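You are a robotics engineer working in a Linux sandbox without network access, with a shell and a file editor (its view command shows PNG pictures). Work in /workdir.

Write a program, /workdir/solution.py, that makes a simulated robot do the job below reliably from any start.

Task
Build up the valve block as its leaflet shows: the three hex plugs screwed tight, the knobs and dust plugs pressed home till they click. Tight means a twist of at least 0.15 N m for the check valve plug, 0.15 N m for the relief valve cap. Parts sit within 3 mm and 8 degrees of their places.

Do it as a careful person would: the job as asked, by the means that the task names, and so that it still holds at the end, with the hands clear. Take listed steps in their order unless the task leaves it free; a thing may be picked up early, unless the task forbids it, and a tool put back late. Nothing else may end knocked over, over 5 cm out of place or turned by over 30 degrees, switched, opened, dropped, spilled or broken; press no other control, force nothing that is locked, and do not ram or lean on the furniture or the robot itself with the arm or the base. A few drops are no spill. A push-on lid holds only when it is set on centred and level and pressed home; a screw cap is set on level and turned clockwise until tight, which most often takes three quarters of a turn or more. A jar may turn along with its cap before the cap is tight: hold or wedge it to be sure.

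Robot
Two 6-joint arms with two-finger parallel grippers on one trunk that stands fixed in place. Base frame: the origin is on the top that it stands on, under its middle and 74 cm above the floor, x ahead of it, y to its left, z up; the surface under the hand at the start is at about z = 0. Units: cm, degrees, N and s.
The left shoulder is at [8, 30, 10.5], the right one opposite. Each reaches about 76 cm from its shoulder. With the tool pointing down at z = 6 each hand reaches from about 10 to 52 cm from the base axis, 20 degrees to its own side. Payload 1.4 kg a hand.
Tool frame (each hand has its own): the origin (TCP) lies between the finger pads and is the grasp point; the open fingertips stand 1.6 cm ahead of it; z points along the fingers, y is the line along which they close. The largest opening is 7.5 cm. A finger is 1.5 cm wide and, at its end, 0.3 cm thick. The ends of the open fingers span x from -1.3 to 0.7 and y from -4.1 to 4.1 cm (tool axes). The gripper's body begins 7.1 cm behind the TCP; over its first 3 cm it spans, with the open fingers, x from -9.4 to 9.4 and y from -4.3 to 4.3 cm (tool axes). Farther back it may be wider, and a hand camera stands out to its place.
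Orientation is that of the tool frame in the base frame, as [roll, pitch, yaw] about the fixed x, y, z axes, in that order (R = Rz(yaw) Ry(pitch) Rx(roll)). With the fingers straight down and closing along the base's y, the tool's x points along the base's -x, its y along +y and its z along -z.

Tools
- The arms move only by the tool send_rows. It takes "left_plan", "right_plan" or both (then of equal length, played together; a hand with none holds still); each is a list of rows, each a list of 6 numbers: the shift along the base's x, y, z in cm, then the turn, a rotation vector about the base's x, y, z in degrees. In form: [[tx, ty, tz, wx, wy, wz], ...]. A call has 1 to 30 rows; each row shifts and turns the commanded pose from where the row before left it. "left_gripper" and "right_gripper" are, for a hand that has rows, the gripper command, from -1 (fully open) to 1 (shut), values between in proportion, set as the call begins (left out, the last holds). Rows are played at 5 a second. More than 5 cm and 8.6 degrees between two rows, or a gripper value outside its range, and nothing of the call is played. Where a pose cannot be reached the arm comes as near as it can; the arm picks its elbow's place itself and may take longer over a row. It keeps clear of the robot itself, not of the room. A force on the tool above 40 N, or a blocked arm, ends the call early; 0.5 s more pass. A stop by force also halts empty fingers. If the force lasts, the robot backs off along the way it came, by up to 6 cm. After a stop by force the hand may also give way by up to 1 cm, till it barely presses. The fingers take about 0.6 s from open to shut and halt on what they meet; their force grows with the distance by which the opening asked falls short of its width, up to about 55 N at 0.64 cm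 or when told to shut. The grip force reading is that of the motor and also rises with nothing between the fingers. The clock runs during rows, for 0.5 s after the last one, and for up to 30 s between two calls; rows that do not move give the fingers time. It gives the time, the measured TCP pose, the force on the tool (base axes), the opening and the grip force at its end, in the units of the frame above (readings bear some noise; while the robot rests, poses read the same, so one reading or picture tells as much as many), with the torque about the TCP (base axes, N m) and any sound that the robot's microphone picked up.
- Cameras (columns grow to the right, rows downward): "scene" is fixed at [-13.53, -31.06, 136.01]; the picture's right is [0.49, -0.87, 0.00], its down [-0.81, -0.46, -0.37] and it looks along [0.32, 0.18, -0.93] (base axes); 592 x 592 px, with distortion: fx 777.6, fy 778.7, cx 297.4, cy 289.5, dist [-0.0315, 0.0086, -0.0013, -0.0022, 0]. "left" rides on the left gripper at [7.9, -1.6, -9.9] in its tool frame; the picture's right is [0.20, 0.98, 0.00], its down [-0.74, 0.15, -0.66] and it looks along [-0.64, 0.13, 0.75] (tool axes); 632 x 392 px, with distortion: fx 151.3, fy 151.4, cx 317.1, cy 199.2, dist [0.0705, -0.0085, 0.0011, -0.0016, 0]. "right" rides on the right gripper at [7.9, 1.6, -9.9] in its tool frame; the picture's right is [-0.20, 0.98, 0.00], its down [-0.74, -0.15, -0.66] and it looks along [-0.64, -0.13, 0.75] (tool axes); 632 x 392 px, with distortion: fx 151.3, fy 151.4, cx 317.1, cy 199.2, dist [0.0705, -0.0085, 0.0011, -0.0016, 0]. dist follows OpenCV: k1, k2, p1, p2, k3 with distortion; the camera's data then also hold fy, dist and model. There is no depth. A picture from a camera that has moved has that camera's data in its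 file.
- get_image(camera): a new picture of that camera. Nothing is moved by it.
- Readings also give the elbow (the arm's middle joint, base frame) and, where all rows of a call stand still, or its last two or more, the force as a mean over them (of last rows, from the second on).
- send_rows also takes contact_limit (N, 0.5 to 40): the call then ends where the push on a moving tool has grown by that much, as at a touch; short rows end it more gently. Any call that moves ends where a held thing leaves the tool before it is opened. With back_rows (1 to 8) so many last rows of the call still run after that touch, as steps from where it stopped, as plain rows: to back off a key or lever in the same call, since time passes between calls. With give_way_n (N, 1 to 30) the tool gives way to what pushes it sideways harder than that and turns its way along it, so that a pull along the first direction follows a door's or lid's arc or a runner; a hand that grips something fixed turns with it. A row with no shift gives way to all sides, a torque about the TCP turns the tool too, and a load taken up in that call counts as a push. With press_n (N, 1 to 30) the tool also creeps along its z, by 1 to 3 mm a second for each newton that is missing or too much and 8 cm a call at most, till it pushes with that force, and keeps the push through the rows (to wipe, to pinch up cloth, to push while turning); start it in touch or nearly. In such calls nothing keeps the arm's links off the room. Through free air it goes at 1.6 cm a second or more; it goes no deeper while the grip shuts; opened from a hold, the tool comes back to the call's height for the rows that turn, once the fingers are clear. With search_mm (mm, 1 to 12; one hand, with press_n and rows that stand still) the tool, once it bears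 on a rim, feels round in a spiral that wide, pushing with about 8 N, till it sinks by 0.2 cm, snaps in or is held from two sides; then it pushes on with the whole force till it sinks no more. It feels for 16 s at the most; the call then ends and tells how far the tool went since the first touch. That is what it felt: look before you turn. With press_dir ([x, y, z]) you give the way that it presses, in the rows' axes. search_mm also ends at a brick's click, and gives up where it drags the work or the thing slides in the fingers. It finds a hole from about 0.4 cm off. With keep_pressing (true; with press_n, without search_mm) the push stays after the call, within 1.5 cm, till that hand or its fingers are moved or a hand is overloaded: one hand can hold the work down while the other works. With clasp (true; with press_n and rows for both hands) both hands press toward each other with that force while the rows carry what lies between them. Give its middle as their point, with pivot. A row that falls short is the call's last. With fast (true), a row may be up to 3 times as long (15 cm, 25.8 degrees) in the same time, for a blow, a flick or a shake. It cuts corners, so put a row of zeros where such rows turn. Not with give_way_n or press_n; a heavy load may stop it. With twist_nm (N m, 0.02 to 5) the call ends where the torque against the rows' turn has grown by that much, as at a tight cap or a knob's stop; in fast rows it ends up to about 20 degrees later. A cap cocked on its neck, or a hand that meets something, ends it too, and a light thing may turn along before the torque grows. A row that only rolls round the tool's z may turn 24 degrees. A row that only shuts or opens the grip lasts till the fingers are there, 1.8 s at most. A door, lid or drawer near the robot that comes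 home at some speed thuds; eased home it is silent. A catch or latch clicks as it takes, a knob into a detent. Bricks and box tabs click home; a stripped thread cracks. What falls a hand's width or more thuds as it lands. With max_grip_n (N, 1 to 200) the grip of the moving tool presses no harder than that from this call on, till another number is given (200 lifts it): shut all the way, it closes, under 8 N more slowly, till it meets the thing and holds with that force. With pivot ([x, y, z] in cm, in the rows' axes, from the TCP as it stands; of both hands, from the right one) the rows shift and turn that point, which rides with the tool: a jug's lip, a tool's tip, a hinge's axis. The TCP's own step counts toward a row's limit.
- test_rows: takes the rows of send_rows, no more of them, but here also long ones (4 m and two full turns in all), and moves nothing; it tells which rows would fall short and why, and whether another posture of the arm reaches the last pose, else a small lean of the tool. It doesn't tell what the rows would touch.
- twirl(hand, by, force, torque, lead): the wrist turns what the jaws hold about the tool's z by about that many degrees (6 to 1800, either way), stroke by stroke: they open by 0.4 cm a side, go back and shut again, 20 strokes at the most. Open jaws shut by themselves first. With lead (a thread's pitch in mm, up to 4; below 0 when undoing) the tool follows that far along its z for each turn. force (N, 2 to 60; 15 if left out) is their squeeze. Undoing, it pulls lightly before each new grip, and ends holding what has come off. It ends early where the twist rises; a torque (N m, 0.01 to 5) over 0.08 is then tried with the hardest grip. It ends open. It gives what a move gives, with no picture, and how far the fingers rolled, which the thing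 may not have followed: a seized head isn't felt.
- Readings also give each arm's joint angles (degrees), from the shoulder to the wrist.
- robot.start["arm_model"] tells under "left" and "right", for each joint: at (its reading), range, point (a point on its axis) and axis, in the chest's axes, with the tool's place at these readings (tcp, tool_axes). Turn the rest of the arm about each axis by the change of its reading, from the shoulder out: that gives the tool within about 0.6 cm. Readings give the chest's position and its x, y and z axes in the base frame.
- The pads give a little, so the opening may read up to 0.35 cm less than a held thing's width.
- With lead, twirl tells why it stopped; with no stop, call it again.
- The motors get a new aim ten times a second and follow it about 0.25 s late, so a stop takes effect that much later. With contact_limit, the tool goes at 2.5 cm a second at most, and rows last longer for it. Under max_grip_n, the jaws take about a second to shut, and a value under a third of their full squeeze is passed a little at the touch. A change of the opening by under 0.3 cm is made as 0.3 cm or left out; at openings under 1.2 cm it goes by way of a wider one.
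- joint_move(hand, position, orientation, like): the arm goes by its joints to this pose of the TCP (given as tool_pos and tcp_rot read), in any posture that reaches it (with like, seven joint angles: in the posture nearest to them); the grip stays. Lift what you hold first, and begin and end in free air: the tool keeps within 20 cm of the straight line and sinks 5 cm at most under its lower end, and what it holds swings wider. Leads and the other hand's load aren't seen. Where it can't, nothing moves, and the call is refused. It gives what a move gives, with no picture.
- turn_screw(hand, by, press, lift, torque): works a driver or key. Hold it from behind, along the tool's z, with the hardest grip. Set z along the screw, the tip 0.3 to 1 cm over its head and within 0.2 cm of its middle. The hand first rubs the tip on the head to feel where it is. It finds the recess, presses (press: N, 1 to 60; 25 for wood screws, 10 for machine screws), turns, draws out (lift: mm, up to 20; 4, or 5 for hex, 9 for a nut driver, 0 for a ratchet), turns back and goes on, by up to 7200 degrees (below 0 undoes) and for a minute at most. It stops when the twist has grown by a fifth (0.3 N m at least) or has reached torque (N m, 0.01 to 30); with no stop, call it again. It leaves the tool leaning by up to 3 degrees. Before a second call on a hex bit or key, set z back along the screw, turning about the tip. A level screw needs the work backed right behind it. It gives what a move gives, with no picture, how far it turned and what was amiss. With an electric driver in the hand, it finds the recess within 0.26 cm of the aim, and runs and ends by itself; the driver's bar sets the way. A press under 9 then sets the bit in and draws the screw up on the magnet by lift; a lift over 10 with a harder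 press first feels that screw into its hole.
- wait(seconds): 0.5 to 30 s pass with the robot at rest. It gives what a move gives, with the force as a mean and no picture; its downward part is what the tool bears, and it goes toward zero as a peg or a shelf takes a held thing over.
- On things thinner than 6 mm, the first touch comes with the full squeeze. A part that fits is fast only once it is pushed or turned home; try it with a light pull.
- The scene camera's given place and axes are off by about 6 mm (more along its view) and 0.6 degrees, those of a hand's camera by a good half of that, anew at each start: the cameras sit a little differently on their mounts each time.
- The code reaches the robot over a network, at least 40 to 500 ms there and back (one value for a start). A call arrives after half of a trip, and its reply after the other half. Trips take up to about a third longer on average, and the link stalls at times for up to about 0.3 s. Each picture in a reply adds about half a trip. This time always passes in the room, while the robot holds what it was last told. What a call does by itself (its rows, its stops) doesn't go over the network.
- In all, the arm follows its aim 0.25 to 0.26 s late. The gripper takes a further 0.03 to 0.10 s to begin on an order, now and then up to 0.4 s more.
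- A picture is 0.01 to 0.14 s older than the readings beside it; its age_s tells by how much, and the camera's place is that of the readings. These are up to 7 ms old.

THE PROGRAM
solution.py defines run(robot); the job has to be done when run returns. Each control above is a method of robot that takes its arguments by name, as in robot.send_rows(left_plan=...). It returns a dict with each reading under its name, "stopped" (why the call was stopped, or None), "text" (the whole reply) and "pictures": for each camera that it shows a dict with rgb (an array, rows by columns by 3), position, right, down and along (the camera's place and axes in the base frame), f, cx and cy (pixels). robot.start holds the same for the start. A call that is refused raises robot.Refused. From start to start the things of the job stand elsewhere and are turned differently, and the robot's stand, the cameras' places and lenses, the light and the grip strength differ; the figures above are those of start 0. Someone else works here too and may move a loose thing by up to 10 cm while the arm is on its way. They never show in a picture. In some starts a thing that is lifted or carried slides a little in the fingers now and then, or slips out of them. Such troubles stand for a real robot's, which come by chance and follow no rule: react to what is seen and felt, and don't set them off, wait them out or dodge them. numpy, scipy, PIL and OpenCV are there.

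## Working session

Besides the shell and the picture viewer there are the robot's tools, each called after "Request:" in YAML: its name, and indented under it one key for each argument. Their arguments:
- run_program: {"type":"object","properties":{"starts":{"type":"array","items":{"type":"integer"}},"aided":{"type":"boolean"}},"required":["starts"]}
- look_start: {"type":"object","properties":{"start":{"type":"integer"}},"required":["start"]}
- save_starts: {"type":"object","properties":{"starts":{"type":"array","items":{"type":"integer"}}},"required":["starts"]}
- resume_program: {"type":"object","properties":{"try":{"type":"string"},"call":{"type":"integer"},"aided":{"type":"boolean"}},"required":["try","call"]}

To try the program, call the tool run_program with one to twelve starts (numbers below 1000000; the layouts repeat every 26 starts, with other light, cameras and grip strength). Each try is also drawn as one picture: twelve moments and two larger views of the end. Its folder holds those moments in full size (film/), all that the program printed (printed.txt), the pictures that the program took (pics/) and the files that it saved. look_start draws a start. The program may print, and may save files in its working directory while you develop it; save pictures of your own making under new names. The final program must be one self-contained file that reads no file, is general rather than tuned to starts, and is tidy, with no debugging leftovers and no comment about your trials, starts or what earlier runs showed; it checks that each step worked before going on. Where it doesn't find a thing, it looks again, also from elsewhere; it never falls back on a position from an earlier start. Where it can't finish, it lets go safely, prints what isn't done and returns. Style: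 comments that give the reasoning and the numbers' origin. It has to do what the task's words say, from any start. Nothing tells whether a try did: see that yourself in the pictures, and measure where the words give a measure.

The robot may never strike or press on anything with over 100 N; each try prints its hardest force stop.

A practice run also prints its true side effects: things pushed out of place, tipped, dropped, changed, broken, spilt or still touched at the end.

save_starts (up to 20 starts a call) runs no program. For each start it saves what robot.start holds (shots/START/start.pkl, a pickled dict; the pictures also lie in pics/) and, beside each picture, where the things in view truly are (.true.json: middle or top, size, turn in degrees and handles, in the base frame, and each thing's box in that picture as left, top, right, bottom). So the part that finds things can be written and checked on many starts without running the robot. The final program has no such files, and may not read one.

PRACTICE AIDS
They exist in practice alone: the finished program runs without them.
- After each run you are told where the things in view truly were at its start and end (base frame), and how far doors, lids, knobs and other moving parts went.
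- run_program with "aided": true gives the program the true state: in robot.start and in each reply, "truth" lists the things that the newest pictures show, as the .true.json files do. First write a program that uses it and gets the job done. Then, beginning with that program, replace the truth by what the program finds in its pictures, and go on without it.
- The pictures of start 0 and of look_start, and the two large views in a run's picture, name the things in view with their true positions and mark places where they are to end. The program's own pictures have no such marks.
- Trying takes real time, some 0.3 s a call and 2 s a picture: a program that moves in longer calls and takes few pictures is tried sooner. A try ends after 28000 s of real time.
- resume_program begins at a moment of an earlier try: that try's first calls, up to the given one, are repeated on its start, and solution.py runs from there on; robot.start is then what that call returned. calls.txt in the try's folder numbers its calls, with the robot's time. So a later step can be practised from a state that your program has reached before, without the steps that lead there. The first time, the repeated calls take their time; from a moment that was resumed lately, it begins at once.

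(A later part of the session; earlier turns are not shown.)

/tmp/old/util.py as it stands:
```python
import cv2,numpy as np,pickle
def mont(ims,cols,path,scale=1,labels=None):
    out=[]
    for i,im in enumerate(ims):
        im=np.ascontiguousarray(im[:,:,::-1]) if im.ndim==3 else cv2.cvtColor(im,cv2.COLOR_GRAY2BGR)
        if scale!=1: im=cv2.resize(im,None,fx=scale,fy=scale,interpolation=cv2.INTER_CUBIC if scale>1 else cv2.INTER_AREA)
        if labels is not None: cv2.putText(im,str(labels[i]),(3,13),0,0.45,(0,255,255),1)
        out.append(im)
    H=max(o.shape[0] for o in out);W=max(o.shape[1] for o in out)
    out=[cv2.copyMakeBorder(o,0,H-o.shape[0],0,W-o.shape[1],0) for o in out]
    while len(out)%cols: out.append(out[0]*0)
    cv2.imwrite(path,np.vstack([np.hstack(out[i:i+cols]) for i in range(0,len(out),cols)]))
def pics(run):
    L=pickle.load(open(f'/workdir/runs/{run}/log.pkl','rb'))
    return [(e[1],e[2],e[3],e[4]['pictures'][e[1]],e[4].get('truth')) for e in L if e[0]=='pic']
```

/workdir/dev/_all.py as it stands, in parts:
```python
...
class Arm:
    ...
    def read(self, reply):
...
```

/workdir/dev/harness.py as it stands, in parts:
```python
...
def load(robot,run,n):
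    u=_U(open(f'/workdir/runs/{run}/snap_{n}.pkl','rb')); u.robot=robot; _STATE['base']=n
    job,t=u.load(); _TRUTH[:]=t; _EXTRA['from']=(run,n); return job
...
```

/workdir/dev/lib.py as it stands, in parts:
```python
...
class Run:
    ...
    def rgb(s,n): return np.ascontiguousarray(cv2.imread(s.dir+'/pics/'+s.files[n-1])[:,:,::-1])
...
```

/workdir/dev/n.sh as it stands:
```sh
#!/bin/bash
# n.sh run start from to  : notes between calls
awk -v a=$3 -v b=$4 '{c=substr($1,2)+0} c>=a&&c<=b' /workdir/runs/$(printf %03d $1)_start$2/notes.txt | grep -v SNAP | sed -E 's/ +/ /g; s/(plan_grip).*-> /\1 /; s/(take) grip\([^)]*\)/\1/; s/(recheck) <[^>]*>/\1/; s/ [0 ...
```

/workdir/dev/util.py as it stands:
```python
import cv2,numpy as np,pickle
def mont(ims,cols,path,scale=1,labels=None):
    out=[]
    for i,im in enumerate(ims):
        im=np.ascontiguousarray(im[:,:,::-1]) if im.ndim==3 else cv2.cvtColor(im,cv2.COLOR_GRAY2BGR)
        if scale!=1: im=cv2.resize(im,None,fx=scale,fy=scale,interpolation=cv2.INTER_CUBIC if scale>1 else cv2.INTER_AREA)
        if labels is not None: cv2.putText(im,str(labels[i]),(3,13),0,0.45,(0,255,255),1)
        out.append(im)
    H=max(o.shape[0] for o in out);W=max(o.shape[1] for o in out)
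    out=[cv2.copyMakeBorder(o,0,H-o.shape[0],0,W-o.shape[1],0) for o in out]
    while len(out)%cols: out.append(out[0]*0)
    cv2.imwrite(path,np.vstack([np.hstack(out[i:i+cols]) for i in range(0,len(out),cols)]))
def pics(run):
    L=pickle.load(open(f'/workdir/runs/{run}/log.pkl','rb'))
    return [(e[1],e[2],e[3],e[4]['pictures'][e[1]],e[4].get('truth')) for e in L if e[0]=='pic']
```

```bash
cd /workdir/dev && export OMP_NUM_THREADS=1 && W=200 ./n.sh 38 303 100 125; python - <<'E'
from lib import *
r=Run((38,303))
for i in (112,116,117,118,119,120):
    q=r.log[i][2]; print(i+1,q['right_joint angles'],q['left_joint angles'],q['left_tool_pos'],q['right_torque'],q['right_wrist_force'],q['left_wrist_force']); 
print(r.log[118][2]['text']); print(r.log[119][2]['text']); print(np.round(r.log[118][1]['right_plan'],2));print(np.round(r.log[119][1]['right_plan'],2))
print(r.arms['right'].limits)
cv2.imwrite('../v/a.png',cv2.resize(r.rgb(37)[...,::-1],None,fx=1.6,fy=1.6))
E
```

```text
[106 p35] touch grip(right tilt 0 op 3.2 direct True askew False risk 0.9 left 0 q [41. 28. 93. 59. 90. 41.]) -> 0.1605423395315309 | 
[108 p36] look <steel ball [33.11 -4.51 0.95] t0 g0.0 m0.00> shift [0. 0. 0.] truth-belief [-0.11 -0.09 0.05] tilt 0
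[111 p36] take <steel ball [33.11 -4.51 0.95] t0 g1.4 m0.58> pic35 -> None | pic36 w 1.73 truth-belief(tool) [ 0.12 -0.07 -0.01] tilt 1
[114 p37] hover right [steel ball +6.6] -> | pic37 w 1.73 truth-belief(tool) [0.14 0.4 0.15] tilt 2 local [ 0.03 -0.07 -0.23]
[117 p37] height -0.76 [23.93 6.37 5.74] [1.7, 2.9, 0.8] 
[117 p37] lower right [steel ball +6.6] -> None | 
[119 p37] fit [steel ball +6.6] -> None | pic37 truth [-0.36 0.11 0. ] tilt 6
[119 p37] FIT [steel ball -6.6] cpu 50
[119 p37] SEARCH steel ball None
[119 p37] STOCK
[120 p37] STOP right stopped in row 8 (right hand): the force on the tool passed its limit at 46 N (the readings are from after the stop); the commanded pose is now the measured one []
113 [66.9, 38.7, 0.0, 57.3, 77.5, 89.6, 0.3] [-30.5, -26.1, 0.0, 100.0, 78.1, 88.9, 0.6] [23.15, 39.67, 23.5] [-0.01, 0.0, 0.02] [0.3, 0.2, 0.9] [-0.1, 1.8, 0.3]
117 [67.0, 38.7, 0.0, 60.8, 74.2, 89.3, 0.6] [-30.5, -26.1, 0.0, 100.1, 78.0, 88.9, 0.6] [23.14, 39.68, 23.49] [-0.07, -0.02, 0.05] [1.7, 2.9, 0.8] [0.1, 0.6, 0.5]
118 [67.0, 38.6, 0.0, 60.8, 74.2, 89.3, 0.7] [-30.5, -26.1, 0.0, 100.1, 78.0, 88.9, 0.6] [23.14, 39.68, 23.49] [-0.07, 0.0, 0.05] [1.4, 2.9, 1.0] [0.7, 0.9, 1.1]
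119 [67.0, 41.7, 0.0, 55.6, 79.0, 89.4, 0.6] [-30.5, -26.1, 0.0, 100.1, 78.0, 89.0, 0.6] [23.12, 39.68, 23.48] [0.07, -0.05, 0.0] [-2.6, -6.3, -11.2] [0.0, 0.5, 2.2]
120 [52.7, 26.3, 0.0, 76.8, 70.0, 61.3, -27.0] [-30.4, -26.1, 0.0, 100.1, 78.0, 88.9, 0.6] [23.15, 39.62, 23.45] [0.01, 0.06, -0.01] [-0.3, -4.0, -0.5] [0.3, 1.4, -0.4]
121 [51.0, 28.1, 0.0, 70.4, 80.1, 85.9, -20.9] [-30.4, -26.1, 0.0, 100.1, 78.0, 88.9, 0.6] [23.13, 39.63, 23.45] [0.0, -0.01, 0.01] [-3.2, -2.9, -1.4] [0.1, -0.1, 0.2]
time: 275.4
left_tool_pos: [23.12, 39.68, 23.48]
left_tcp_rot: [-178.6, 28.0, -148.9]
left_wrist_force: [0.0, 0.5, 2.2]
left_mean force: [0.82, 0.14, 0.95]
left_torque: [-0.06, 0.05, 0.02]
left_width: 2.88
left_grasp_force: 0.1
left_joint angles: [-30.5, -26.1, 0.0, 100.1, 78.0, 89.0, 0.6]
left_elbow: [-2.31, 25.1, 34.19]
right_tool_pos: [22.13, 8.56, 8.81]
right_tcp_rot: [179.3, 3.7, -113.6]
right_wrist_force: [-2.6, -6.3, -11.2]
right_mean force: [-2.71, -6.29, -11.65]
right_torque: [0.07, -0.05, 0.0]
right_width: 2.34
right_grasp_force: 0.1
right_joint angles: [67.0, 41.7, 0.0, 55.6, 79.0, 89.4, 0.6]
right_elbow: [13.62, -11.99, 30.2]
right joints allow a turn about the tool's z of: [120.0, -120.0]
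chest position: [0.0, -0.0, 10.5]
chest axes: [[1.0, 0.0, -0.0001], [0.0, 1.0, 0.0], [0.0001, 0.0, 1.0]]
time: 279.0
left_tool_pos: [23.15, 39.62, 23.45]
left_tcp_rot: [-178.6, 28.0, -148.9]
left_wrist_force: [0.3, 1.4, -0.4]
left_torque: [-0.03, -0.05, -0.01]
left_width: 2.88
left_grasp_force: 0.0
left_joint angles: [-30.4, -26.1, 0.0, 100.1, 78.0, 88.9, 0.6]
left_elbow: [-2.31, 25.1, 34.19]
right_tool_pos: [23.93, 3.83, 11.22]
right_tcp_rot: [157.0, 18.9, -102.4]
right_wrist_force: [-0.3, -4.0, -0.5]
right_torque: [0.01, 0.06, -0.01]
right_width: 7.49
right_grasp_force: 0.2
right_joint angles: [52.7, 26.3, 0.0, 76.8, 70.0, 61.3, -27.0]
right_elbow: [14.29, -19.1, 34.21]
right joints allow a turn about the tool's z of: [150.0, -90.0]
chest position: [0.01, -0.02, 10.5]
chest axes: [[1.0, -0.0003, 0.0], [0.0003, 1.0, 0.0], [0.0, 0.0, 1.0]]
stops so far: 1, the hardest at 46 N
stopped in row 8 (right hand): the force on the tool passed its limit at 46 N (the readings are from after the stop); the commanded pose is now the measured one
[[ 0.23 -0.01 -0.19 -1.83  0.05  0.48]
 [-0.01 -0.02  0.62  0.   -0.   -0.  ]
 [-0.   -0.01  0.62  0.   -0.   -0.  ]
 [-0.01 -0.03  0.62  0.   -0.   -0.  ]
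 [ 0.    0.    0.    0.    0.    0.  ]
 [ 0.    0.    0.    0.    0.    0.  ]]
[[ 2.22 -3.18 -0.99 -2.46  1.56  1.48]
 [ 2.08 -2.59  0.79 -0.13 -0.09  1.24]
 [ 1.8  -2.71  0.72 -0.12 -0.07  1.24]
 [ 1.51 -2.79  0.65 -0.1  -0.05  1.24]
 [ 1.22 -2.85  0.58 -0.08 -0.03  1.24]
 [ 0.93 -2.87  0.5  -0.06 -0.02  1.24]
 [ 0.64 -2.86  0.42 -0.05 -0.01  1.24]
 [ 0.37 -2.82  0.34 -0.02 -0.01  1.24]
 [ 0.1  -2.75  0.26 -0.   -0.    1.24]
 [-0.15 -2.66  0.17  0.02 -0.    1.24]
 [-0.39 -2.54  0.09  0.04 -0.    1.24]
 [-0.61 -2.4   0.    0.06 -0.01  1.24]
 [-0.8  -2.24 -0.08  0.08 -0.02  1.24]
 [-0.97 -2.07 -0.17  0.1  -0.03  1.24]
 [ 0.    0.    0.    0.    0.    0.  ]
 [ 0.    0.    0.    0.    0.    0.  ]
 [ 0.    0.    0.    0.    0.    0.  ]
 [ 0.    0.    0.    0.    0.    0.  ]]
[[-148.  173.]
 [ -88.  118.]
 [   2.  175.]
 [ -88.   88.]
 [   2.  178.]
 [-118.  118.]]
```

View /workdir/v/a.png

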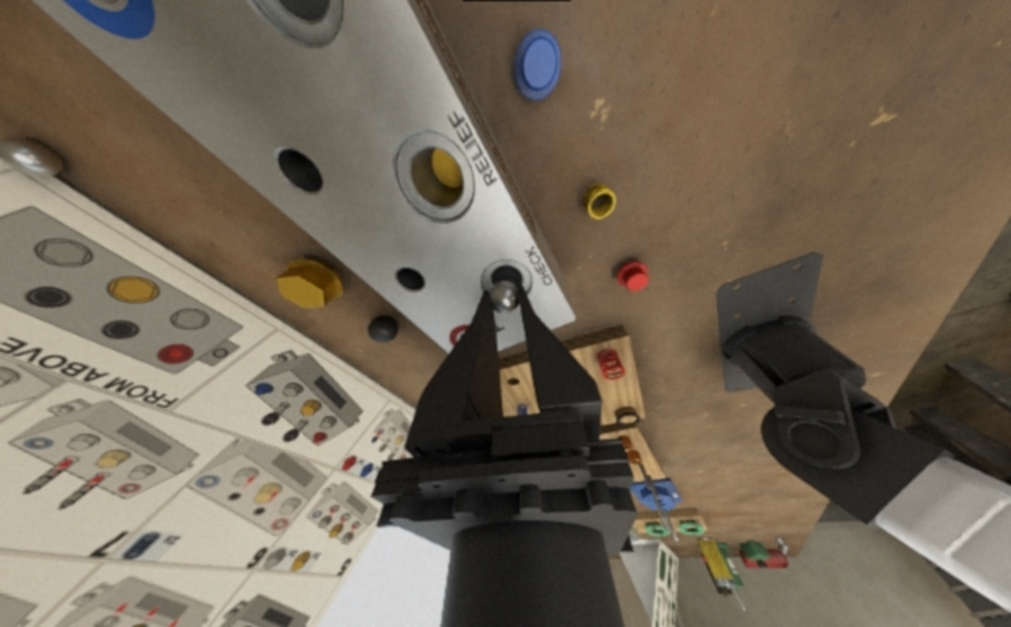

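```bash
cd /workdir/dev && export OMP_NUM_THREADS=1 && python - <<'E'
from lib import *
import re,collections
R=collections.defaultdict(list)
for d in sorted(glob.glob('/workdir/runs/03[5-8]_start*')):
    if not os.path.exists(d+'/log.pkl'): continue
    P=pickle.load(open(d+'/log.pkl','rb')); log=P['log']; L=open(d+'/notes.txt').read().splitlines()
    for i,l in enumerate(L):
        m=re.match(r'\[\s*(\d+) p.*?\]\s+lower (\w+) \[(.*?) [+-]',l)
        if m and m[3] in('steel ball','relief poppet','check spring','relief spring','return spring','valve spool'):
            c=int(m[1]); h=m[2]; (_,k,a),(_,k2,b)=log[c],log[c+1]
            want=(1-k[h+'_gripper'])*3.75
            R[m[3]].append((a[h+'_width']-want,b[h+'_tool_pos'][2]-a[h+'_tool_pos'][2],b[h+'_wrist_force'][2],log[c-1][2][h+'_width']))
for k,v in R.items():
    v=np.array(v); print(k,'held',np.percentile(v[:,3],[0,50,100]),'short',np.sort(v[:,0])[:5],'rise',np.sort(v[:,1])[:5],'F',np.sort(v[:,2])[:4])
E
W=200 LIM=60 python sum.py 38 27 | cut -c1-200
```

```text
relief poppet held [2.16 2.18 2.34] short [-0.54 -0.43 -0.35 -0.3  -0.27] rise [0.02 0.08 0.19 0.21 0.24] F [-18.6 -13.8 -10.8 -10.6]
steel ball held [1.72 1.75 1.76] short [-0.33 -0.3  -0.28 -0.28 -0.25] rise [0.05 0.11 0.14 0.14 0.15] F [-18.1 -14.7 -13.6 -13.4]
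relief spring held [2.01 2.07 2.11] short [-0.09 -0.08 -0.02 -0.02 -0.02] rise [2.1  2.14 2.24 2.27 2.29] F [-2.8 -2.8 -2.3 -2.3]
check spring held [1.62 1.67 1.72] short [-0.35 -0.19 -0.13 -0.13 -0.12] rise [0.16 1.58 1.64 1.87 2.01] F [-11.8  -2.5  -2.4  -2.4]
return spring held [1.27 1.32 1.35] short [-0.02 -0.02 -0.02 -0.02 -0.02] rise [1.96 2.12 2.15 2.15 2.16] F [-2.7 -2.5 -2.4 -2.3]
valve spool held [1.5  1.52 1.54] short [-0.02 -0.02 -0.02 -0.02 -0.02] rise [3.71 3.71 3.81 3.83 3.83] F [-3.2 -3.2 -3.2 -3.1]
== 27 (L1) The valve block is built up. | calls 1539 pics 202 cpu 193
  [157 p45] [rel spring +0.0] recheck <relief spring [43.52 40.44 1.1 ] t90 g1.9 m0.32> | truth-belief [ 0.98 0.26 -0.1 ] tilt 90
  [184 p48] [rel spring +0.0] set_down
  [212 p51] [rel spring +0.0] set_down
  [759 p104] [return spring +3.3] STOP left stopped in row 7 (left hand): the held thing left the tool; the commanded pose i
  [759 p104] [return spring +3.3] !! take Dropped the return spring has left the fingers
  [763 p105] [return spring +3.3] recheck <return spring [48.61 28.14 1.1 ] t0 g2.9 m0.67> | truth-belief [ 1.59 -0.14 -0.4 ] tilt 90 DOUBT
  [790 p110] [return spring +3.3] set_down
  [1037 p146] [red dust plug +9.5] !! plan_grip Trouble there is no way to take the red dust plug
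  [1067 p146] [red dust plug +9.5] !! plan_grip Trouble there is no way to take the red dust plug
  [1097 p151] [red dust plug +9.5] !! plan_grip Trouble there is no way to take the red dust plug
  [1123 p151] [red dust plug +9.5] !! plan_grip Trouble there is no way to take the red dust plug
  [1153 p151] [red dust plug +9.5] !! plan_grip Trouble there is no way to take the red dust plug
  [1185 p154] [red dust plug +9.5] !! plan_grip Trouble there is no way to take the red dust plug
  [1254 p175] [red dust plug +9.5] !! plan_grip Trouble there is no way to take the red dust plug
  [1280 p175] [red dust plug +9.5] !! plan_grip Trouble there is no way to take the red dust plug
  [1316 p178] [red dust plug +9.5] !! plan_grip Trouble there is no way to take the red dust plug
  [1346 p178] [red dust plug +9.5] !! plan_grip Trouble there is no way to take the red dust plug
  [1380 p181] [red dust plug +9.5] !! plan_grip Trouble there is no way to take the red dust plug
  [1410 p181] [red dust plug +9.5] !! plan_grip Trouble there is no way to take the red dust plug
  [1444 p188] [red dust plug +9.5] set_down
  [1529 p202] [blue dust plug -9.5] hops -0.03 -0.05 -0.78
```

```bash
cd /workdir; ls; ls src dev; wc -l src/*; cat src/10_base.py src/20_arm.py
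```

```text
build.sh
dev
pics
res.sh
runs
shots
solution.py
src
src_v1
start0
tools_truth.py
v
dev:
_all.py
a.py
b1.pkl
b1.py
b2.pkl
b2.py
b3.py
c1.pkl
c1.py
c2.py
c3.py
c4.py
c5.py
calls.py
cam.py
d1.py
dead.py
dead2.py
e1.py
e10.py
e11.py
e12.py
e13.py
e14.py
e2.py
e3.py
e4.py
e5.py
e6.py
e7.py
e8.py
e9.py
ed.py
ev.py
exp1.py
exp2.py
exp3.py
exp4.py
f1.py
f2.py
f3.pkl
f3.py
fake.py
fe.py
g1.py
g2.py
g3.py
g4.py
g5.py
harness.py
hd.py
hops.py
hs.py
job.py
kin.py
kn.py
kn2.py
kn3.py
kn4.py
kn5.py
kn6.py
knobs.pkl
l1.py
lib.py
lines.py
lint.py
m1.py
mem.sh
mini.py
miss.py
moved.py
mv.py
n.sh
onblk.py
p1.py
p2.py
posecache.pkl
posecache.py
posecache2.pkl
posecache2.py
poseeval.py
poseeval2.py
poseset.pkl
poseset.py
pp.py
recal.py
reg.py
ring.py
rs.py
rt.py
sc.npy
sc.py
sc2.py
sc3.py
sc4.py
sc5.py
selfc.py
spoolfit.py
st.py
stand.py
stock.py
sum.py
t1.py
t2.py
t3.py
t4.py
t5.py
t6.py
t7.py
t8.py
t9.py
tr.py
tr2.py
trk.py
tt.py
util.py
why.py
why2.py
why3.py
ws.py
x.py
zoom.py

src:
10_base.py
20_arm.py
30_block.py
40_parts.py
50_room.py
55_find.py
60_look.py
70_handle.py
80_job.py
   133 src/10_base.py
   454 src/20_arm.py
   302 src/30_block.py
   370 src/40_parts.py
   215 src/50_room.py
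   414 src/55_find.py
   251 src/60_look.py
   531 src/70_handle.py
   371 src/80_job.py
  3041 total
"""Builds up the valve block in the order of its leaflet.

Units are cm, degrees and N. A pose is a position and a rotation matrix in the base frame.
"""
import copy
import re
from collections import namedtuple
from contextlib import suppress
from functools import cache, partial
from itertools import product

import cv2
import numpy as np
from scipy.ndimage import map_coordinates
from scipy.optimize import least_squares, linear_sum_assignment
from scipy.sparse.csgraph import dijkstra
from scipy.spatial.transform import Rotation

UP = np.array([0.0, 0.0, 1.0])
DOWN = np.diag([-1.0, 1.0, -1.0])  # fingers straight down, closing along the base's y


class Trouble(Exception):
    """A step did not work; the caller may look again and try anew."""


class Dropped(Trouble):
    """A held part has left the fingers."""


# A fit that is left without data, as by a blocked view, is a reason to look again as well.
SETBACKS = (Trouble, ValueError, IndexError, cv2.error)


def turn(vector):
    """Rotation matrices of rotation vectors in degrees (any leading shape)."""
    vector = np.asarray(vector, float)
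    flat = Rotation.from_rotvec(vector.reshape(-1, 3), degrees=True).as_matrix()
    return flat.reshape(vector.shape[:-1] + (3, 3))


def turn_of(matrix):
    """Rotation vectors in degrees of rotation matrices (any leading shape)."""
    flat = Rotation.from_matrix(matrix.reshape(-1, 3, 3)).as_rotvec(degrees=True)
    return flat.reshape(matrix.shape[:-2] + (3,))


def norm(vector):
    return np.linalg.norm(vector, axis=-1)


def unit(vector):
    return vector / (norm(vector)[..., None] + 1e-12)


def apply(matrix, vector):
    return (matrix @ np.asarray(vector, float)[..., None])[..., 0]


def transposed(matrix):
    return np.swapaxes(matrix, -1, -2)


def circle(count):
    angle = np.arange(count) * 2 * np.pi / count
    return np.c_[np.cos(angle), np.sin(angle), np.zeros(count)]


def ramp(value, low, high):
    return np.clip((value - low) / (high - low), 0, 1)


def sample(image, pixels):
    return map_coordinates(image, [pixels[..., 1], pixels[..., 0]], order=1, mode="nearest")


class View:
    """A picture with its lens and its camera's pose."""

    # The hand lens's polynomial folds back beyond this squared radius, which is just
    # outside the picture's corners.
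    FOLD = 6.5

    def __init__(self, picture):
        self.rgb = np.ascontiguousarray(picture["rgb"])
        self.eye = np.array(picture["position"], float)
        axes = np.array([picture["right"], picture["down"], picture["along"]], float).T
        self.axes = Rotation.from_matrix(axes).as_matrix()
        self.focal = np.array([picture["f"], picture.get("fy", picture["f"])], float)
        self.centre = np.array([picture["cx"], picture["cy"]], float)
        self.lens = np.array(picture.get("dist", np.zeros(5)), float)
        self.size = np.array(self.rgb.shape[1::-1])
        self.up = UP
        self.cache = {}

    def moved(self, step, pivot):
        """The same picture with the camera shifted by step[:3] and turned by step[3:]."""
        other, spin = copy.copy(self), turn(step[3:])
        other.axes = spin @ self.axes
        other.eye = pivot + spin @ (self.eye - pivot) + step[:3]
        return other

    def _bend(self, x, y):
        k1, k2, p1, p2, k3 = self.lens
        r2 = np.minimum(x * x + y * y, self.FOLD)
        gain = 1 + r2 * (k1 + r2 * (k2 + r2 * k3))
        x, y = np.clip(x, -3, 3), np.clip(y, -3, 3)
        return gain, 2 * p1 * x * y + p2 * (r2 + 2 * x * x), p1 * (r2 + 2 * y * y) + 2 * p2 * x * y

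    def pixel(self, points):
        local = (np.asarray(points, float) - self.eye) @ self.axes
        depth = np.maximum(local[..., 2], 0.05)
        x, y = local[..., 0] / depth, local[..., 1] / depth
        gain, dx, dy = self._bend(x, y)
        return np.stack([x * gain + dx, y * gain + dy], -1) * self.focal + self.centre

    def ray(self, pixels):
        bent = (np.asarray(pixels, float) - self.centre) / self.focal
        x, y = bent[..., 0], bent[..., 1]
        for _ in range(10):
            gain, dx, dy = self._bend(x, y)
            x, y = (bent[..., 0] - dx) / gain, (bent[..., 1] - dy) / gain
        return unit(np.stack([x, y, np.ones_like(x)], -1) @ self.axes.T)

    def ground(self, pixels, height):
        """Where the pixels' rays meet the level plane at that height."""
        ray = self.ray(pixels)
        return self.eye + ray * ((height - self.eye[2]) / np.minimum(ray[..., 2], -1e-3))[..., None]

    def holds(self, points, border=4):
        pixels = self.pixel(points)
        ahead = (np.asarray(points) - self.eye) @ self.axes[:, 2] > 1
        return ahead & ((pixels >= border) & (pixels < self.size - 1 - border)).all(-1)
# ---------------------------------------------------------------------------------------------
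# The hand and the arm
# ---------------------------------------------------------------------------------------------

TIP = 1.6  # the fingertips stand this far ahead of the TCP
WIDE = 7.5  # the largest opening
# A finger's shape, measured in pictures of the hand: tool z, back edge x, thickness.
# Its front edge is straight.
FINGER = np.array([
    [1.6, -0.45, 0.21], [0.5, -1.35, 0.39], [-0.5, -2.22, 0.53], [-1.5, -3.09, 0.74],
    [-3.0, -4.5, 1.34], [-4.3, -6.4, 1.84], [-5.5, -9.4, 2.6], [-7.0, -9.4, 2.8]])
FRONT = 0.66


def finger_at(z):
    """Back edge and thickness of a finger at that tool z."""
    return (np.interp(-z, -FINGER[:, 0], FINGER[:, 1]), np.interp(-z, -FINGER[:, 0], FINGER[:, 2]))


def fingertips(opening):
    """The corners with which the fingertips touch, in the tool frame."""
    return np.array([[x, sign * (opening / 2 + 0.1), TIP + 0.15]
                     for x in (FRONT, FINGER[0, 1]) for sign in (-1, 1)])


@cache
def hand_balls(side):
    """Balls that fill the shut hand: x, y, z, radius, and the share of the opening added to y.

    The fingertips touch 0.15 cm before they seem to. Away from them the balls are padded, as
    the hand's lean is known less well there.
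    """
    fingers = []
    for z in (TIP, 1.1, 0.4, -0.3, -1.1, -2.0, -3.0, -4.2, -5.6):
        back, thick = finger_at(z)
        radius = max(thick / 2, 0.15)
        count = int(np.clip((FRONT - back) / (0.5 + radius), 2, 5)) + 1
        for x, sign in product(np.linspace(FRONT - radius, back + radius, count), (-1, 1)):
            fingers.append([x, sign * radius, z, radius + 0.04 * (TIP - z), sign / 2])
    body = [[x, y, -8.0, 1.7] for x in (-0.4, -3.0, -5.8, -8.4) for y in (-3.5, 0, 3.5)]
    body += [[-4.4, 0, -11.5, 3.5], [-4.4, 0, -15.0, 3.5], [-8.0, 0, -9.8, 2.2]]
    body += [[7.9, -1.6 * side, -10.5, 2.1], [4.8, -1.1 * side, -11.2, 1.2],
             [2.0, -0.6 * side, -11.4, 1.2]]  # the camera and its stalk
    return np.array(fingers + [ball + [0] for ball in body])


class Arm:
    """One arm: its kinematics, and moves that make up for its soft, sticky joints.

    Joint angles here are the true ones: the motors' readings plus offsets found by camera.
    """

    # A link comes to rest this far short of its command (degrees, measured on free moves).
    # Most of that is friction, which the motor's reading shows; the backlash it does not show.
    PLAY = np.array([0.45, 0.85, 0.97, 0.68, 0.73, 0.62])
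    LEADS = np.array([PLAY, -PLAY])  # what commands add to rising and to falling angles
    BACKLASH = np.array([0.14, 0.01, 0.04, 0.04, 0.1, 0.06])
    STIFFNESS = np.array([80.0, 80, 80, 10, 10, 10])  # N m a radian, from torque and trail
    FRICTION = 7.5  # N: the most that the force reads in free air; of that, 2.5 N are upward
    LEVER = 15.0  # cm that weigh as much as a radian in the inverse kinematics

    def __init__(self, robot, hand):
        self.robot, self.hand = robot, hand
        self.side = 1 if hand == "left" else -1
        model = robot.start["arm_model"][hand]
        self.used = [i for i, (low, high) in enumerate(model["range"]) if high > low]
        chest = np.array(robot.start["chest position"])
        self.rest = np.array(model["at"])[self.used]
        self.limits = np.array(model["range"])[self.used]
        self.points = np.array(model["point"])[self.used] + chest
        self.spindles = unit(np.array(model["axis"])[self.used])
        self.crosses = np.array([np.cross(np.eye(3), axis) for axis in self.spindles])
        self.rest_point = np.array(model["tcp"]) + chest
        self.rest_axes = Rotation.from_matrix(np.array(model["tool_axes"]).T).as_matrix()
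        self.base = self.points[0] * [1, 1, 0]
        # In this posture the arm is folded over its own foot, out of the other's way.
        self.home = np.array([-18.0 * self.side - 12, -25, 100, 80, 90, 0])
        self.offsets = np.zeros(6)
        self.shift = np.zeros(3)  # of the whole arm, in the base frame
        self.local = np.zeros(3)  # the part of that shift which holds only where the hand is now
        self.mount = np.zeros(6)  # the camera's shift and turn off its nominal mount
        self.motors = self.rest.copy()
        self.load, self.held_width = None, 0.0  # the part in the fingers, posed in the tool frame
        self.heard = ""
        self.orders = {}  # what the next call is to set
        self.snags = []  # postures in which something unforeseen has held it up
        self.read(robot.start)
        self.command = self.raw.copy()  # the commanded pose, as joint angles
        self.leads = self.LEADS.copy()
        self.lens = View(robot.start["pictures"][hand])
        self.given_axes = self.read_axes.T @ self.lens.axes
        # The mount as the robot's description gives it.
        self.nominal_eye = np.array([7.9, -1.62 * self.side, -9.91])

    # -- kinematics

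    def chain(self, joints):
        """The TCP's pose and each joint's point and axis, for any stack of joint angles."""
        angle = np.radians(np.asarray(joints, float) - self.rest)[..., None, None]
        spin = np.broadcast_to(np.eye(3), angle.shape[:-3] + (3, 3))
        shift = np.broadcast_to(self.shift, angle.shape[:-3] + (3,))
        points, axes = [], []
        for i, (point, cross) in enumerate(zip(self.points, self.crosses)):
            points.append(spin @ point + shift)
            axes.append(spin @ self.spindles[i])
            part = angle[..., i, :, :]
            spin = spin @ (np.eye(3) + np.sin(part) * cross + (1 - np.cos(part)) * (cross @ cross))
            shift = points[-1] - spin @ point
        return (spin @ self.rest_point + shift, spin @ self.rest_axes,
                np.stack(points, -2), np.stack(axes, -2))

    def pose(self, joints=None):
        return self.chain(self.joints if joints is None else joints)[:2]

    @property
    def joints(self):
        return self.motors + self.offsets

    def solve(self, point, axes, seed=None, margin=2.5, rounds=14):
        """Joint angles for poses (any stack), and whether each pose is reached.

        The margin to the joints' ends leaves room for the play that commands add.
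        """
        point, axes = np.asarray(point, float), np.asarray(axes, float)
        shape = np.broadcast_shapes(point.shape[:-1], axes.shape[:-2])
        low, high = self.limits.T + self.offsets + np.array([[margin], [-margin]])
        if seed is None:
            seed = self._seed(np.broadcast_to(point, shape + (3,)), axes)
        joints = np.broadcast_to(seed, shape + (6,)).copy()
        for count in range(rounds + 1):
            now, now_axes, points, spindles = self.chain(joints)
            twist = np.radians(turn_of(axes @ transposed(now_axes))) * self.LEVER
            error = np.concatenate([point - now, twist], -1)
            if count == rounds or norm(error).max() < 0.002:
                break
            rows = np.concatenate([np.cross(spindles, now[..., None, :] - points),
                                   spindles * self.LEVER], -1)
            step = np.degrees(np.linalg.solve(rows @ transposed(rows) + 0.2 * np.eye(6),
                                              rows @ error[..., None])[..., 0])
            step *= np.minimum(1, 30 / (np.abs(step).max(-1, keepdims=True) + 1e-9))
            joints = np.clip(joints + step, low, high)
        return joints, norm(error) < 0.03

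    def _seed(self, point, axes):
        """The rest posture, swung toward the wrist's place and rolled to the wanted heading."""
        wrist = point + apply(axes, self.rest_axes.T @ (self.points[4] * [0, 0, 1]
                              + self.points[5] * [1, 1, 0] - self.rest_point)) - self.base
        swing = np.degrees(np.arctan2(wrist[..., 1], wrist[..., 0]))
        change = axes @ self.rest_axes.T
        heading = np.degrees(np.arctan2(change[..., 1, 0] - change[..., 0, 1],
                                        change[..., 0, 0] + change[..., 1, 1]))
        seed = np.broadcast_to(self.rest, swing.shape + (6,)).copy()
        seed[..., 0] += swing * np.sign(self.spindles[0, 2])
        seed[..., 5] += ((heading - swing + 180) % 360 - 180) * np.sign(self.spindles[5, 2])
        return seed

    def balls(self, joints, opening, load=None):
        """Centres and radii of balls that fill the hand, its load, the wrist and the forearm."""
        point, axes, points, _ = self.chain(joints)
        local = hand_balls(self.side)
        if load is not None:
            local = np.vstack([local, np.pad(load.balls(), [(0, 0), (0, 1)])])
        spread = np.multiply.outer(opening, local[:, 4:]) * axes[..., None, :, 1]
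        centres = point[..., None, :] + local[:, :3] @ transposed(axes) + spread
        elbow, wrist = points[..., 2, :], points[..., 3, :]
        links = np.stack([points[..., 4, :], wrist, (2 * wrist + elbow) / 3,
< truncated lines 458-459 >
....r_[local[:, 3], 4.5, 5.5, 4.0, 4.0, 5.5]

    def own_gap(self, joints):
        """How far the hand is from where the robot stops it short of its own body.

        The robot's padded shapes, as fitted to the answers of test_rows; good to 0.7 cm.
        """
        point, axes, points, _ = self.chain(joints)
        balls = np.array([[8.5, -2.0 * self.side, -12.0, 2.8], [-9.0, 0, -17.5, 2.5]] + [
            [x, sign * y, z, radius] for sign in (-1, 1) for x, y, z, radius in (
                (-0.6, 5.2, -6.1, 2.9), (-7.2, 4.5, -6.1, 3.5), (-0.4, 3.6, -0.7, 2.8))])
        centres = point[..., None, :] + balls[:, :3] @ transposed(axes)
        gaps = []
        rods = [(points[..., 1, None, :], points[..., 2, None, :], 3.5),
                (np.array([-0.6, 0, 0]), np.array([-0.6, 0, 4.7]), 4.3)]
        for base in (self.base, self.base * [1, -1, 1]):
            rods.append((base + [0, -7, 4.2], base + [0, 7, 4.2], 3.1))
        for start, end, radius in rods:
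            share = ((centres - start) * (end - start)).sum(-1) / norm(end - start) ** 2
            nearest = start + np.clip(share, 0, 1)[..., None] * (end - start)
            gaps.append((norm(centres - nearest) - radius - balls[:, 3]).min(-1))
        return np.min(gaps, axis=0)

    @property
    def folded(self):
        return np.abs(self.joints - self.home).max() < 6

    def bulk(self, joints=None):
        """A few big balls round the whole arm, for the other arm to avoid."""
        point, axes, points, _ = self.chain(self.joints if joints is None else joints)
        hand = point + np.array([[-1, 0, -2], [-5, 0, -7], [-4.4, 0, -14], [7, 0, -10.5]]) @ axes.T
        share = np.linspace(0, 1, 6)[:, None]
        links = [points[i] + share * (points[i + 1] - points[i]) for i in (1, 2)]
        foot = self.base + [[0, 0, 1], [0, 0, 5]]
        return np.vstack([hand, foot] + links), np.r_[5.5, 6.5, 5, 3, np.full(14, 5.0)]

    # -- readings and pictures

    def read(self, reply):
        self.reply = reply
        self.width = reply[self.hand + "_width"]
        self.force = np.array(reply[self.hand + "_wrist_force"])
        self.heard += reply.get("heard") or ""
        self.read_axes = Rotation.from_euler("xyz", reply[self.hand + "_tcp_rot"],
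                                             degrees=True).as_matrix()
        # The TCP's reading has finer digits than the joints' readings.
        seed = np.array(reply[self.hand + "_joint angles"])[self.used]
        self.raw = self.solve(reply[self.hand + "_tool_pos"] + self.shift, self.read_axes, seed,
                              margin=-20, rounds=3)[0]
        self.motors = np.clip(self.motors, self.raw - self.BACKLASH, self.raw + self.BACKLASH)

    def correct(self, error):
        """Takes in that the hand is really that far from where it was thought to be."""
        self.shift, self.local = self.shift + error, self.local + error

    def camera(self, joints, mount=None):
        """The hand camera's pose at these joint angles."""
        mount = self.mount if mount is None else mount
        point, axes = self.pose(joints)
        eye = self.nominal_eye + self.given_axes @ mount[:3]
        return point + axes @ eye, axes @ self.given_axes @ turn(mount[3:])

    def view_from(self, joints):
        """A view without a picture, to work out what the camera would see from there."""
        view = copy.copy(self.lens)
        view.eye, view.axes = self.camera(joints)
        return view

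    def in_tool(self, view, mount=None):
        """The same picture with the camera posed in the tool frame."""
        mount = self.mount if mount is None else mount
        local = copy.copy(view)
        local.eye = self.nominal_eye + self.given_axes @ mount[:3]
        local.axes = self.given_axes @ turn(mount[3:])
        local.up = self.pose()[1][2]
        return local

    def picture(self):
        view = View(self.robot.get_image(camera=self.hand)["pictures"][self.hand])
        # The wrist creeps on after a move; the picture's own axes tell how far.
        _, axes, _, spindles = self.chain(self.raw)
        creep = turn_of(view.axes @ (axes @ self.given_axes).T)
        self.raw[3:] += np.linalg.lstsq(spindles[3:].T, creep, rcond=0.05)[0]
        self.motors = np.clip(self.motors, self.raw - self.BACKLASH, self.raw + self.BACKLASH)
        view.arm, view.motors, view.opening = self, self.motors.copy(), self.width
        view.eye, view.axes = self.camera(self.joints)
        return view

    # -- moves

    def send(self, rows, opening=None, **options):
        if opening is not None:
            options[self.hand + "_gripper"] = float(np.clip(1 - 2 * opening / WIDE, -1, 1))
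        options[self.hand + "_plan"] = [[round(float(v), 4) for v in row] for row in rows]
        try:
            self.read(self.robot.send_rows(**options, **self.orders))
            self.orders = {}
        except self.robot.Refused as refusal:
            raise Trouble(f"the robot refused a move: {refusal}") from refusal
        if self.reply["stopped"]:  # the robot then takes the measured pose as its command
            self.command = self.raw.copy()
        if self.load is not None and ("left the tool" in (self.reply["stopped"] or "")
                                      or self.width < 0.4 * self.held_width):
            raise Dropped(f"the {self.load.kind.name} has left the fingers")
        return self.reply

    def hold(self, rows, opening=None):
        self.send(np.zeros((rows, 6)), opening)

    def shut(self, squeeze, opening=0.0):
        self.orders = dict(max_grip_n=squeeze)
        self.hold(7, opening)

    def let_go(self, opening):
        """Opens the fingers. Rubber would spring out of a firm grip, so that is eased first."""
        eased = self.load is not None and self.load.kind in RINGS
        self.load = None
        if eased:
            self.shut(2)
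        self.hold(4, opening)
        self.orders = dict(max_grip_n=200)  # lifts the limit, but only once the fingers are off

    def rows_through(self, commands):
        """Rows that lead from the commanded pose through these commanded joint angles."""
        points, axes = self.pose(np.vstack([self.command, commands]))
        return np.c_[np.diff(points, axis=0), turn_of(axes[1:] @ transposed(axes[:-1]))]

    def follow(self, path, speed=20.0, rest=2, opening=None, free=True, **options):
        """Goes through these joint angles at up to that speed (cm/s).

        Each joint is commanded past its goal by its lead, the way it is going. A free move,
        which is to touch nothing, shows what the leads are in that posture. Tells whether the
        hand got there.
        """
        path, commands = np.vstack([self.joints, path]), [self.command]
        far = np.abs(path[-1] - path[0]).max() > 8
        if far:  # what was learnt here says little about there
            self.leads = 0.4 * self.leads + 0.6 * self.LEADS
        for start, goal in zip(path, path[1:]):
            heading = np.sign(goal - start) * (np.abs(goal - start) > 0.04)
            lead = np.choose(heading.astype(int), [self.leads.mean(0), *self.leads], mode="wrap")
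            count = self.row_count(start, goal, min(speed / 5, 3.6), 6.0)
            aims = np.clip(np.linspace(start, goal, count + 1)[1:] - self.offsets + lead,
                           *(self.limits.T + [[0.3], [-0.3]]))
            count = self.row_count(commands[-1], aims[0], 4.8, 8.4)  # a row's limits: 5 and 8.6
            commands += [*np.linspace(commands[-1], aims[0], count + 1)[1:], *aims[1:]]
        commands, short = commands[1:] + commands[-1:] * rest, False
        while commands and not short:
            batch, commands = commands[:30], commands[30:]
            rows, self.command = self.rows_through(batch), batch[-1]
            if self.send(rows, opening, **options)["stopped"]:
                return False
            short = "out of reach" in self.reply["text"]
        if short:  # the robot has taken its command back to what it can reach
            self.command = np.clip(self.command, self.motors - self.PLAY, self.motors + self.PLAY)
        if short or free and norm(self.force) > self.FRICTION + 2 * far:  # more while it moves
            return norm(self.pose()[0] - self.pose(goal)[0]) < (0.9 if short and far else 0.5)
        if free and far and rest:
            self.check_command(heading * (np.abs(goal - start) > 2))
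        if free and rest >= 3:
            self.learn(heading, heading * (self.joints - start) > 0.03)
        return True

    def row_count(self, start, goal, shift, swing):
        """How many rows of at most that shift and swing lead from one posture to another."""
        points, axes = self.pose(np.linspace(start, goal, 9))
        return 1 + int(8 * max(norm(np.diff(points, axis=0)).max() / shift,
                               norm(turn_of(axes[1:] @ transposed(axes[:-1]))).max() / swing))

    def check_command(self, heading):
        """Sets the reckoned command right by how the joints trail it after a long move.

        Rows are only steps, and under load the robot may ease its command without telling.
        Up to 0.6 cm of a mismatch is more likely the ripple of the joints' friction.
        """
        trail = self.command - self.motors
        excess = trail - np.where(heading, heading * self.PLAY, trail.clip(-self.PLAY, self.PLAY))
        mismatch = norm(self.pose(self.command)[0] - self.pose(self.command - excess)[0])
        self.command = self.command - excess * (0.12 + 0.78 * ramp(mismatch, 0.6, 1.3))

    def learn(self, heading, moved):
        """Takes how far the joints trail now as their leads; one that stuck needs more."""
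        trail = self.command - self.motors
        for leads, sign in zip(self.leads, (1, -1)):
            leads += (heading == sign) * np.where(moved, 0.7 * (trail - leads), 0.12 * sign)
        # The dead band cannot be much narrower or wider than it usually is, nor far off.
        excess = self.leads[0] - self.leads[1]
        excess -= np.clip(excess, 1.2 * self.PLAY, 3.2 * self.PLAY)
        self.leads += excess * [-1 * (heading < 0), 1 * (heading > 0)]
        self.leads = np.clip(self.leads, self.LEADS - 1.3, self.LEADS + 1.3)

    def line(self, point, axes, seed=None):
        """Joint angles along the straight way to a pose, or None where it leaves the reach."""
        seed = self.joints if seed is None else seed
        start, start_axes = self.pose(seed)
        swing = turn_of(axes @ start_axes.T)
        count = int(max(norm(point - start) / 1.5, norm(swing) / 10)) + 1
        share = np.arange(1, count + 1)[:, None] / count
        path, reached = self.solve(start + share * (point - start),
                                   turn(share * swing) @ start_axes, seed, margin=0.8)
        return path if reached.all() else None

    def slide(self, point, axes, **options):
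        path = self.line(point, axes)
        if path is None:
            raise Trouble("the pose is out of reach")
        return self.follow(path, **options)

    def miss(self, point, axes, spot):
        """How far a spot of the tool is from where that pose puts it, and the angle left."""
        now, now_axes = self.pose()
        return point + axes @ spot - now - now_axes @ spot, norm(turn_of(axes @ now_axes.T))

    def rise(self, height):
        """Goes up by that much along the fingers' faces, or as far as the reach allows."""
        point, axes = self.pose()
        way = unit(UP - axes[2, 1] * axes[:, 1])
        for share in (1, 0.7, 0.4):
            path = self.line(point + share * height * way, axes)
            if path is not None:
                return self.follow(path, speed=6.0, rest=2, free=False)
        return False

    def feel(self, step, depth, firm=False):
        """Goes down by steps till something bears the tool; gives the pose at that touch.

        Friction can feign a light touch, so a firm one has to last through one more step.
        """
        (point, axes), touch = self.pose(), None
        for drop in np.arange(step, depth + 1.2, step):
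            before = self.pose()[0][2]
            if touch is None and before < point[2] - depth:
                break
            self.slide(point - drop * UP, axes, speed=3.0, rest=2, free=False)
            stuck = before - self.pose()[0][2] < 0.4 * step
            if self.force[2] <= (3.5 if stuck else self.FRICTION):
                touch = None
            elif firm and touch is None and self.force[2] < 9:
                touch = self.pose()
            else:
                return touch or self.pose()
        return touch

    def push(self, joints, force):
        """Presses straight down from that posture, by bending each joint for its own share."""
        point, _, points, spindles = self.chain(joints)
        torques = np.cross(spindles, point - points) @ (-force * UP) / 100
        return self.follow([joints + np.degrees(torques / self.STIFFNESS)], speed=3.0, free=False)

    def settle(self, point, axes, within=0.07, spot=(0, 0, TIP), height=0.25):
        """Brings a spot of the tool onto the vertical through where that pose puts it.

        The last tenths of a millimetre are made with the wrist alone, whose lever is short.
        """
        spot = np.asarray(spot, float)
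        for _ in range(6):
            off, angle = self.miss(point, axes, spot)
            if norm(off[:2]) > 0.35 or abs(off[2]) > height or angle > 2:
                moved = self.slide(point, axes, speed=5.0, rest=3)
            elif norm(off[:2]) > within:
                now, now_axes, points, spindles = self.chain(self.joints)
                ease = np.array([0.25, 0.05, 0.05, 1.0, 1.0, 0.3])
                pull = np.cross(spindles, now + now_axes @ spot - points)[:, :2].T * ease
                step = np.degrees(ease * (np.linalg.pinv(pull) @ off[:2]))
                moved = self.follow([self.joints + step], rest=3)
            else:
                return True
            if not moved:
                break
        return False

    def can_reach(self, path, slack=0.6, sink=0.6):
        """Whether the robot lets the hand pass these postures, with room round the last one.

        It knows best where it would meet its own body, so it is asked wherever that is near.
        """
        path = np.asarray(path)
        point, axes = self.pose(path[-1])
        around = self.solve(point + slack * circle(4) - sink * UP, axes, path[-1], margin=0)[0]
        path = np.vstack([path, around])
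        if self.own_gap(path).min() > 1.6:
            return True
        way_there = np.linspace(self.joints, path[0], 6)[1:-1]
        rows = self.rows_through(np.vstack([way_there, path]) - self.offsets)
        text = self.robot.test_rows(**{self.hand + "_plan": rows.round(3).tolist()})["text"]
        short = re.findall(r"\d+", text.split("(")[0]) if "fall short" in text else []
        return all(int(row) <= len(way_there) for row in short)
```

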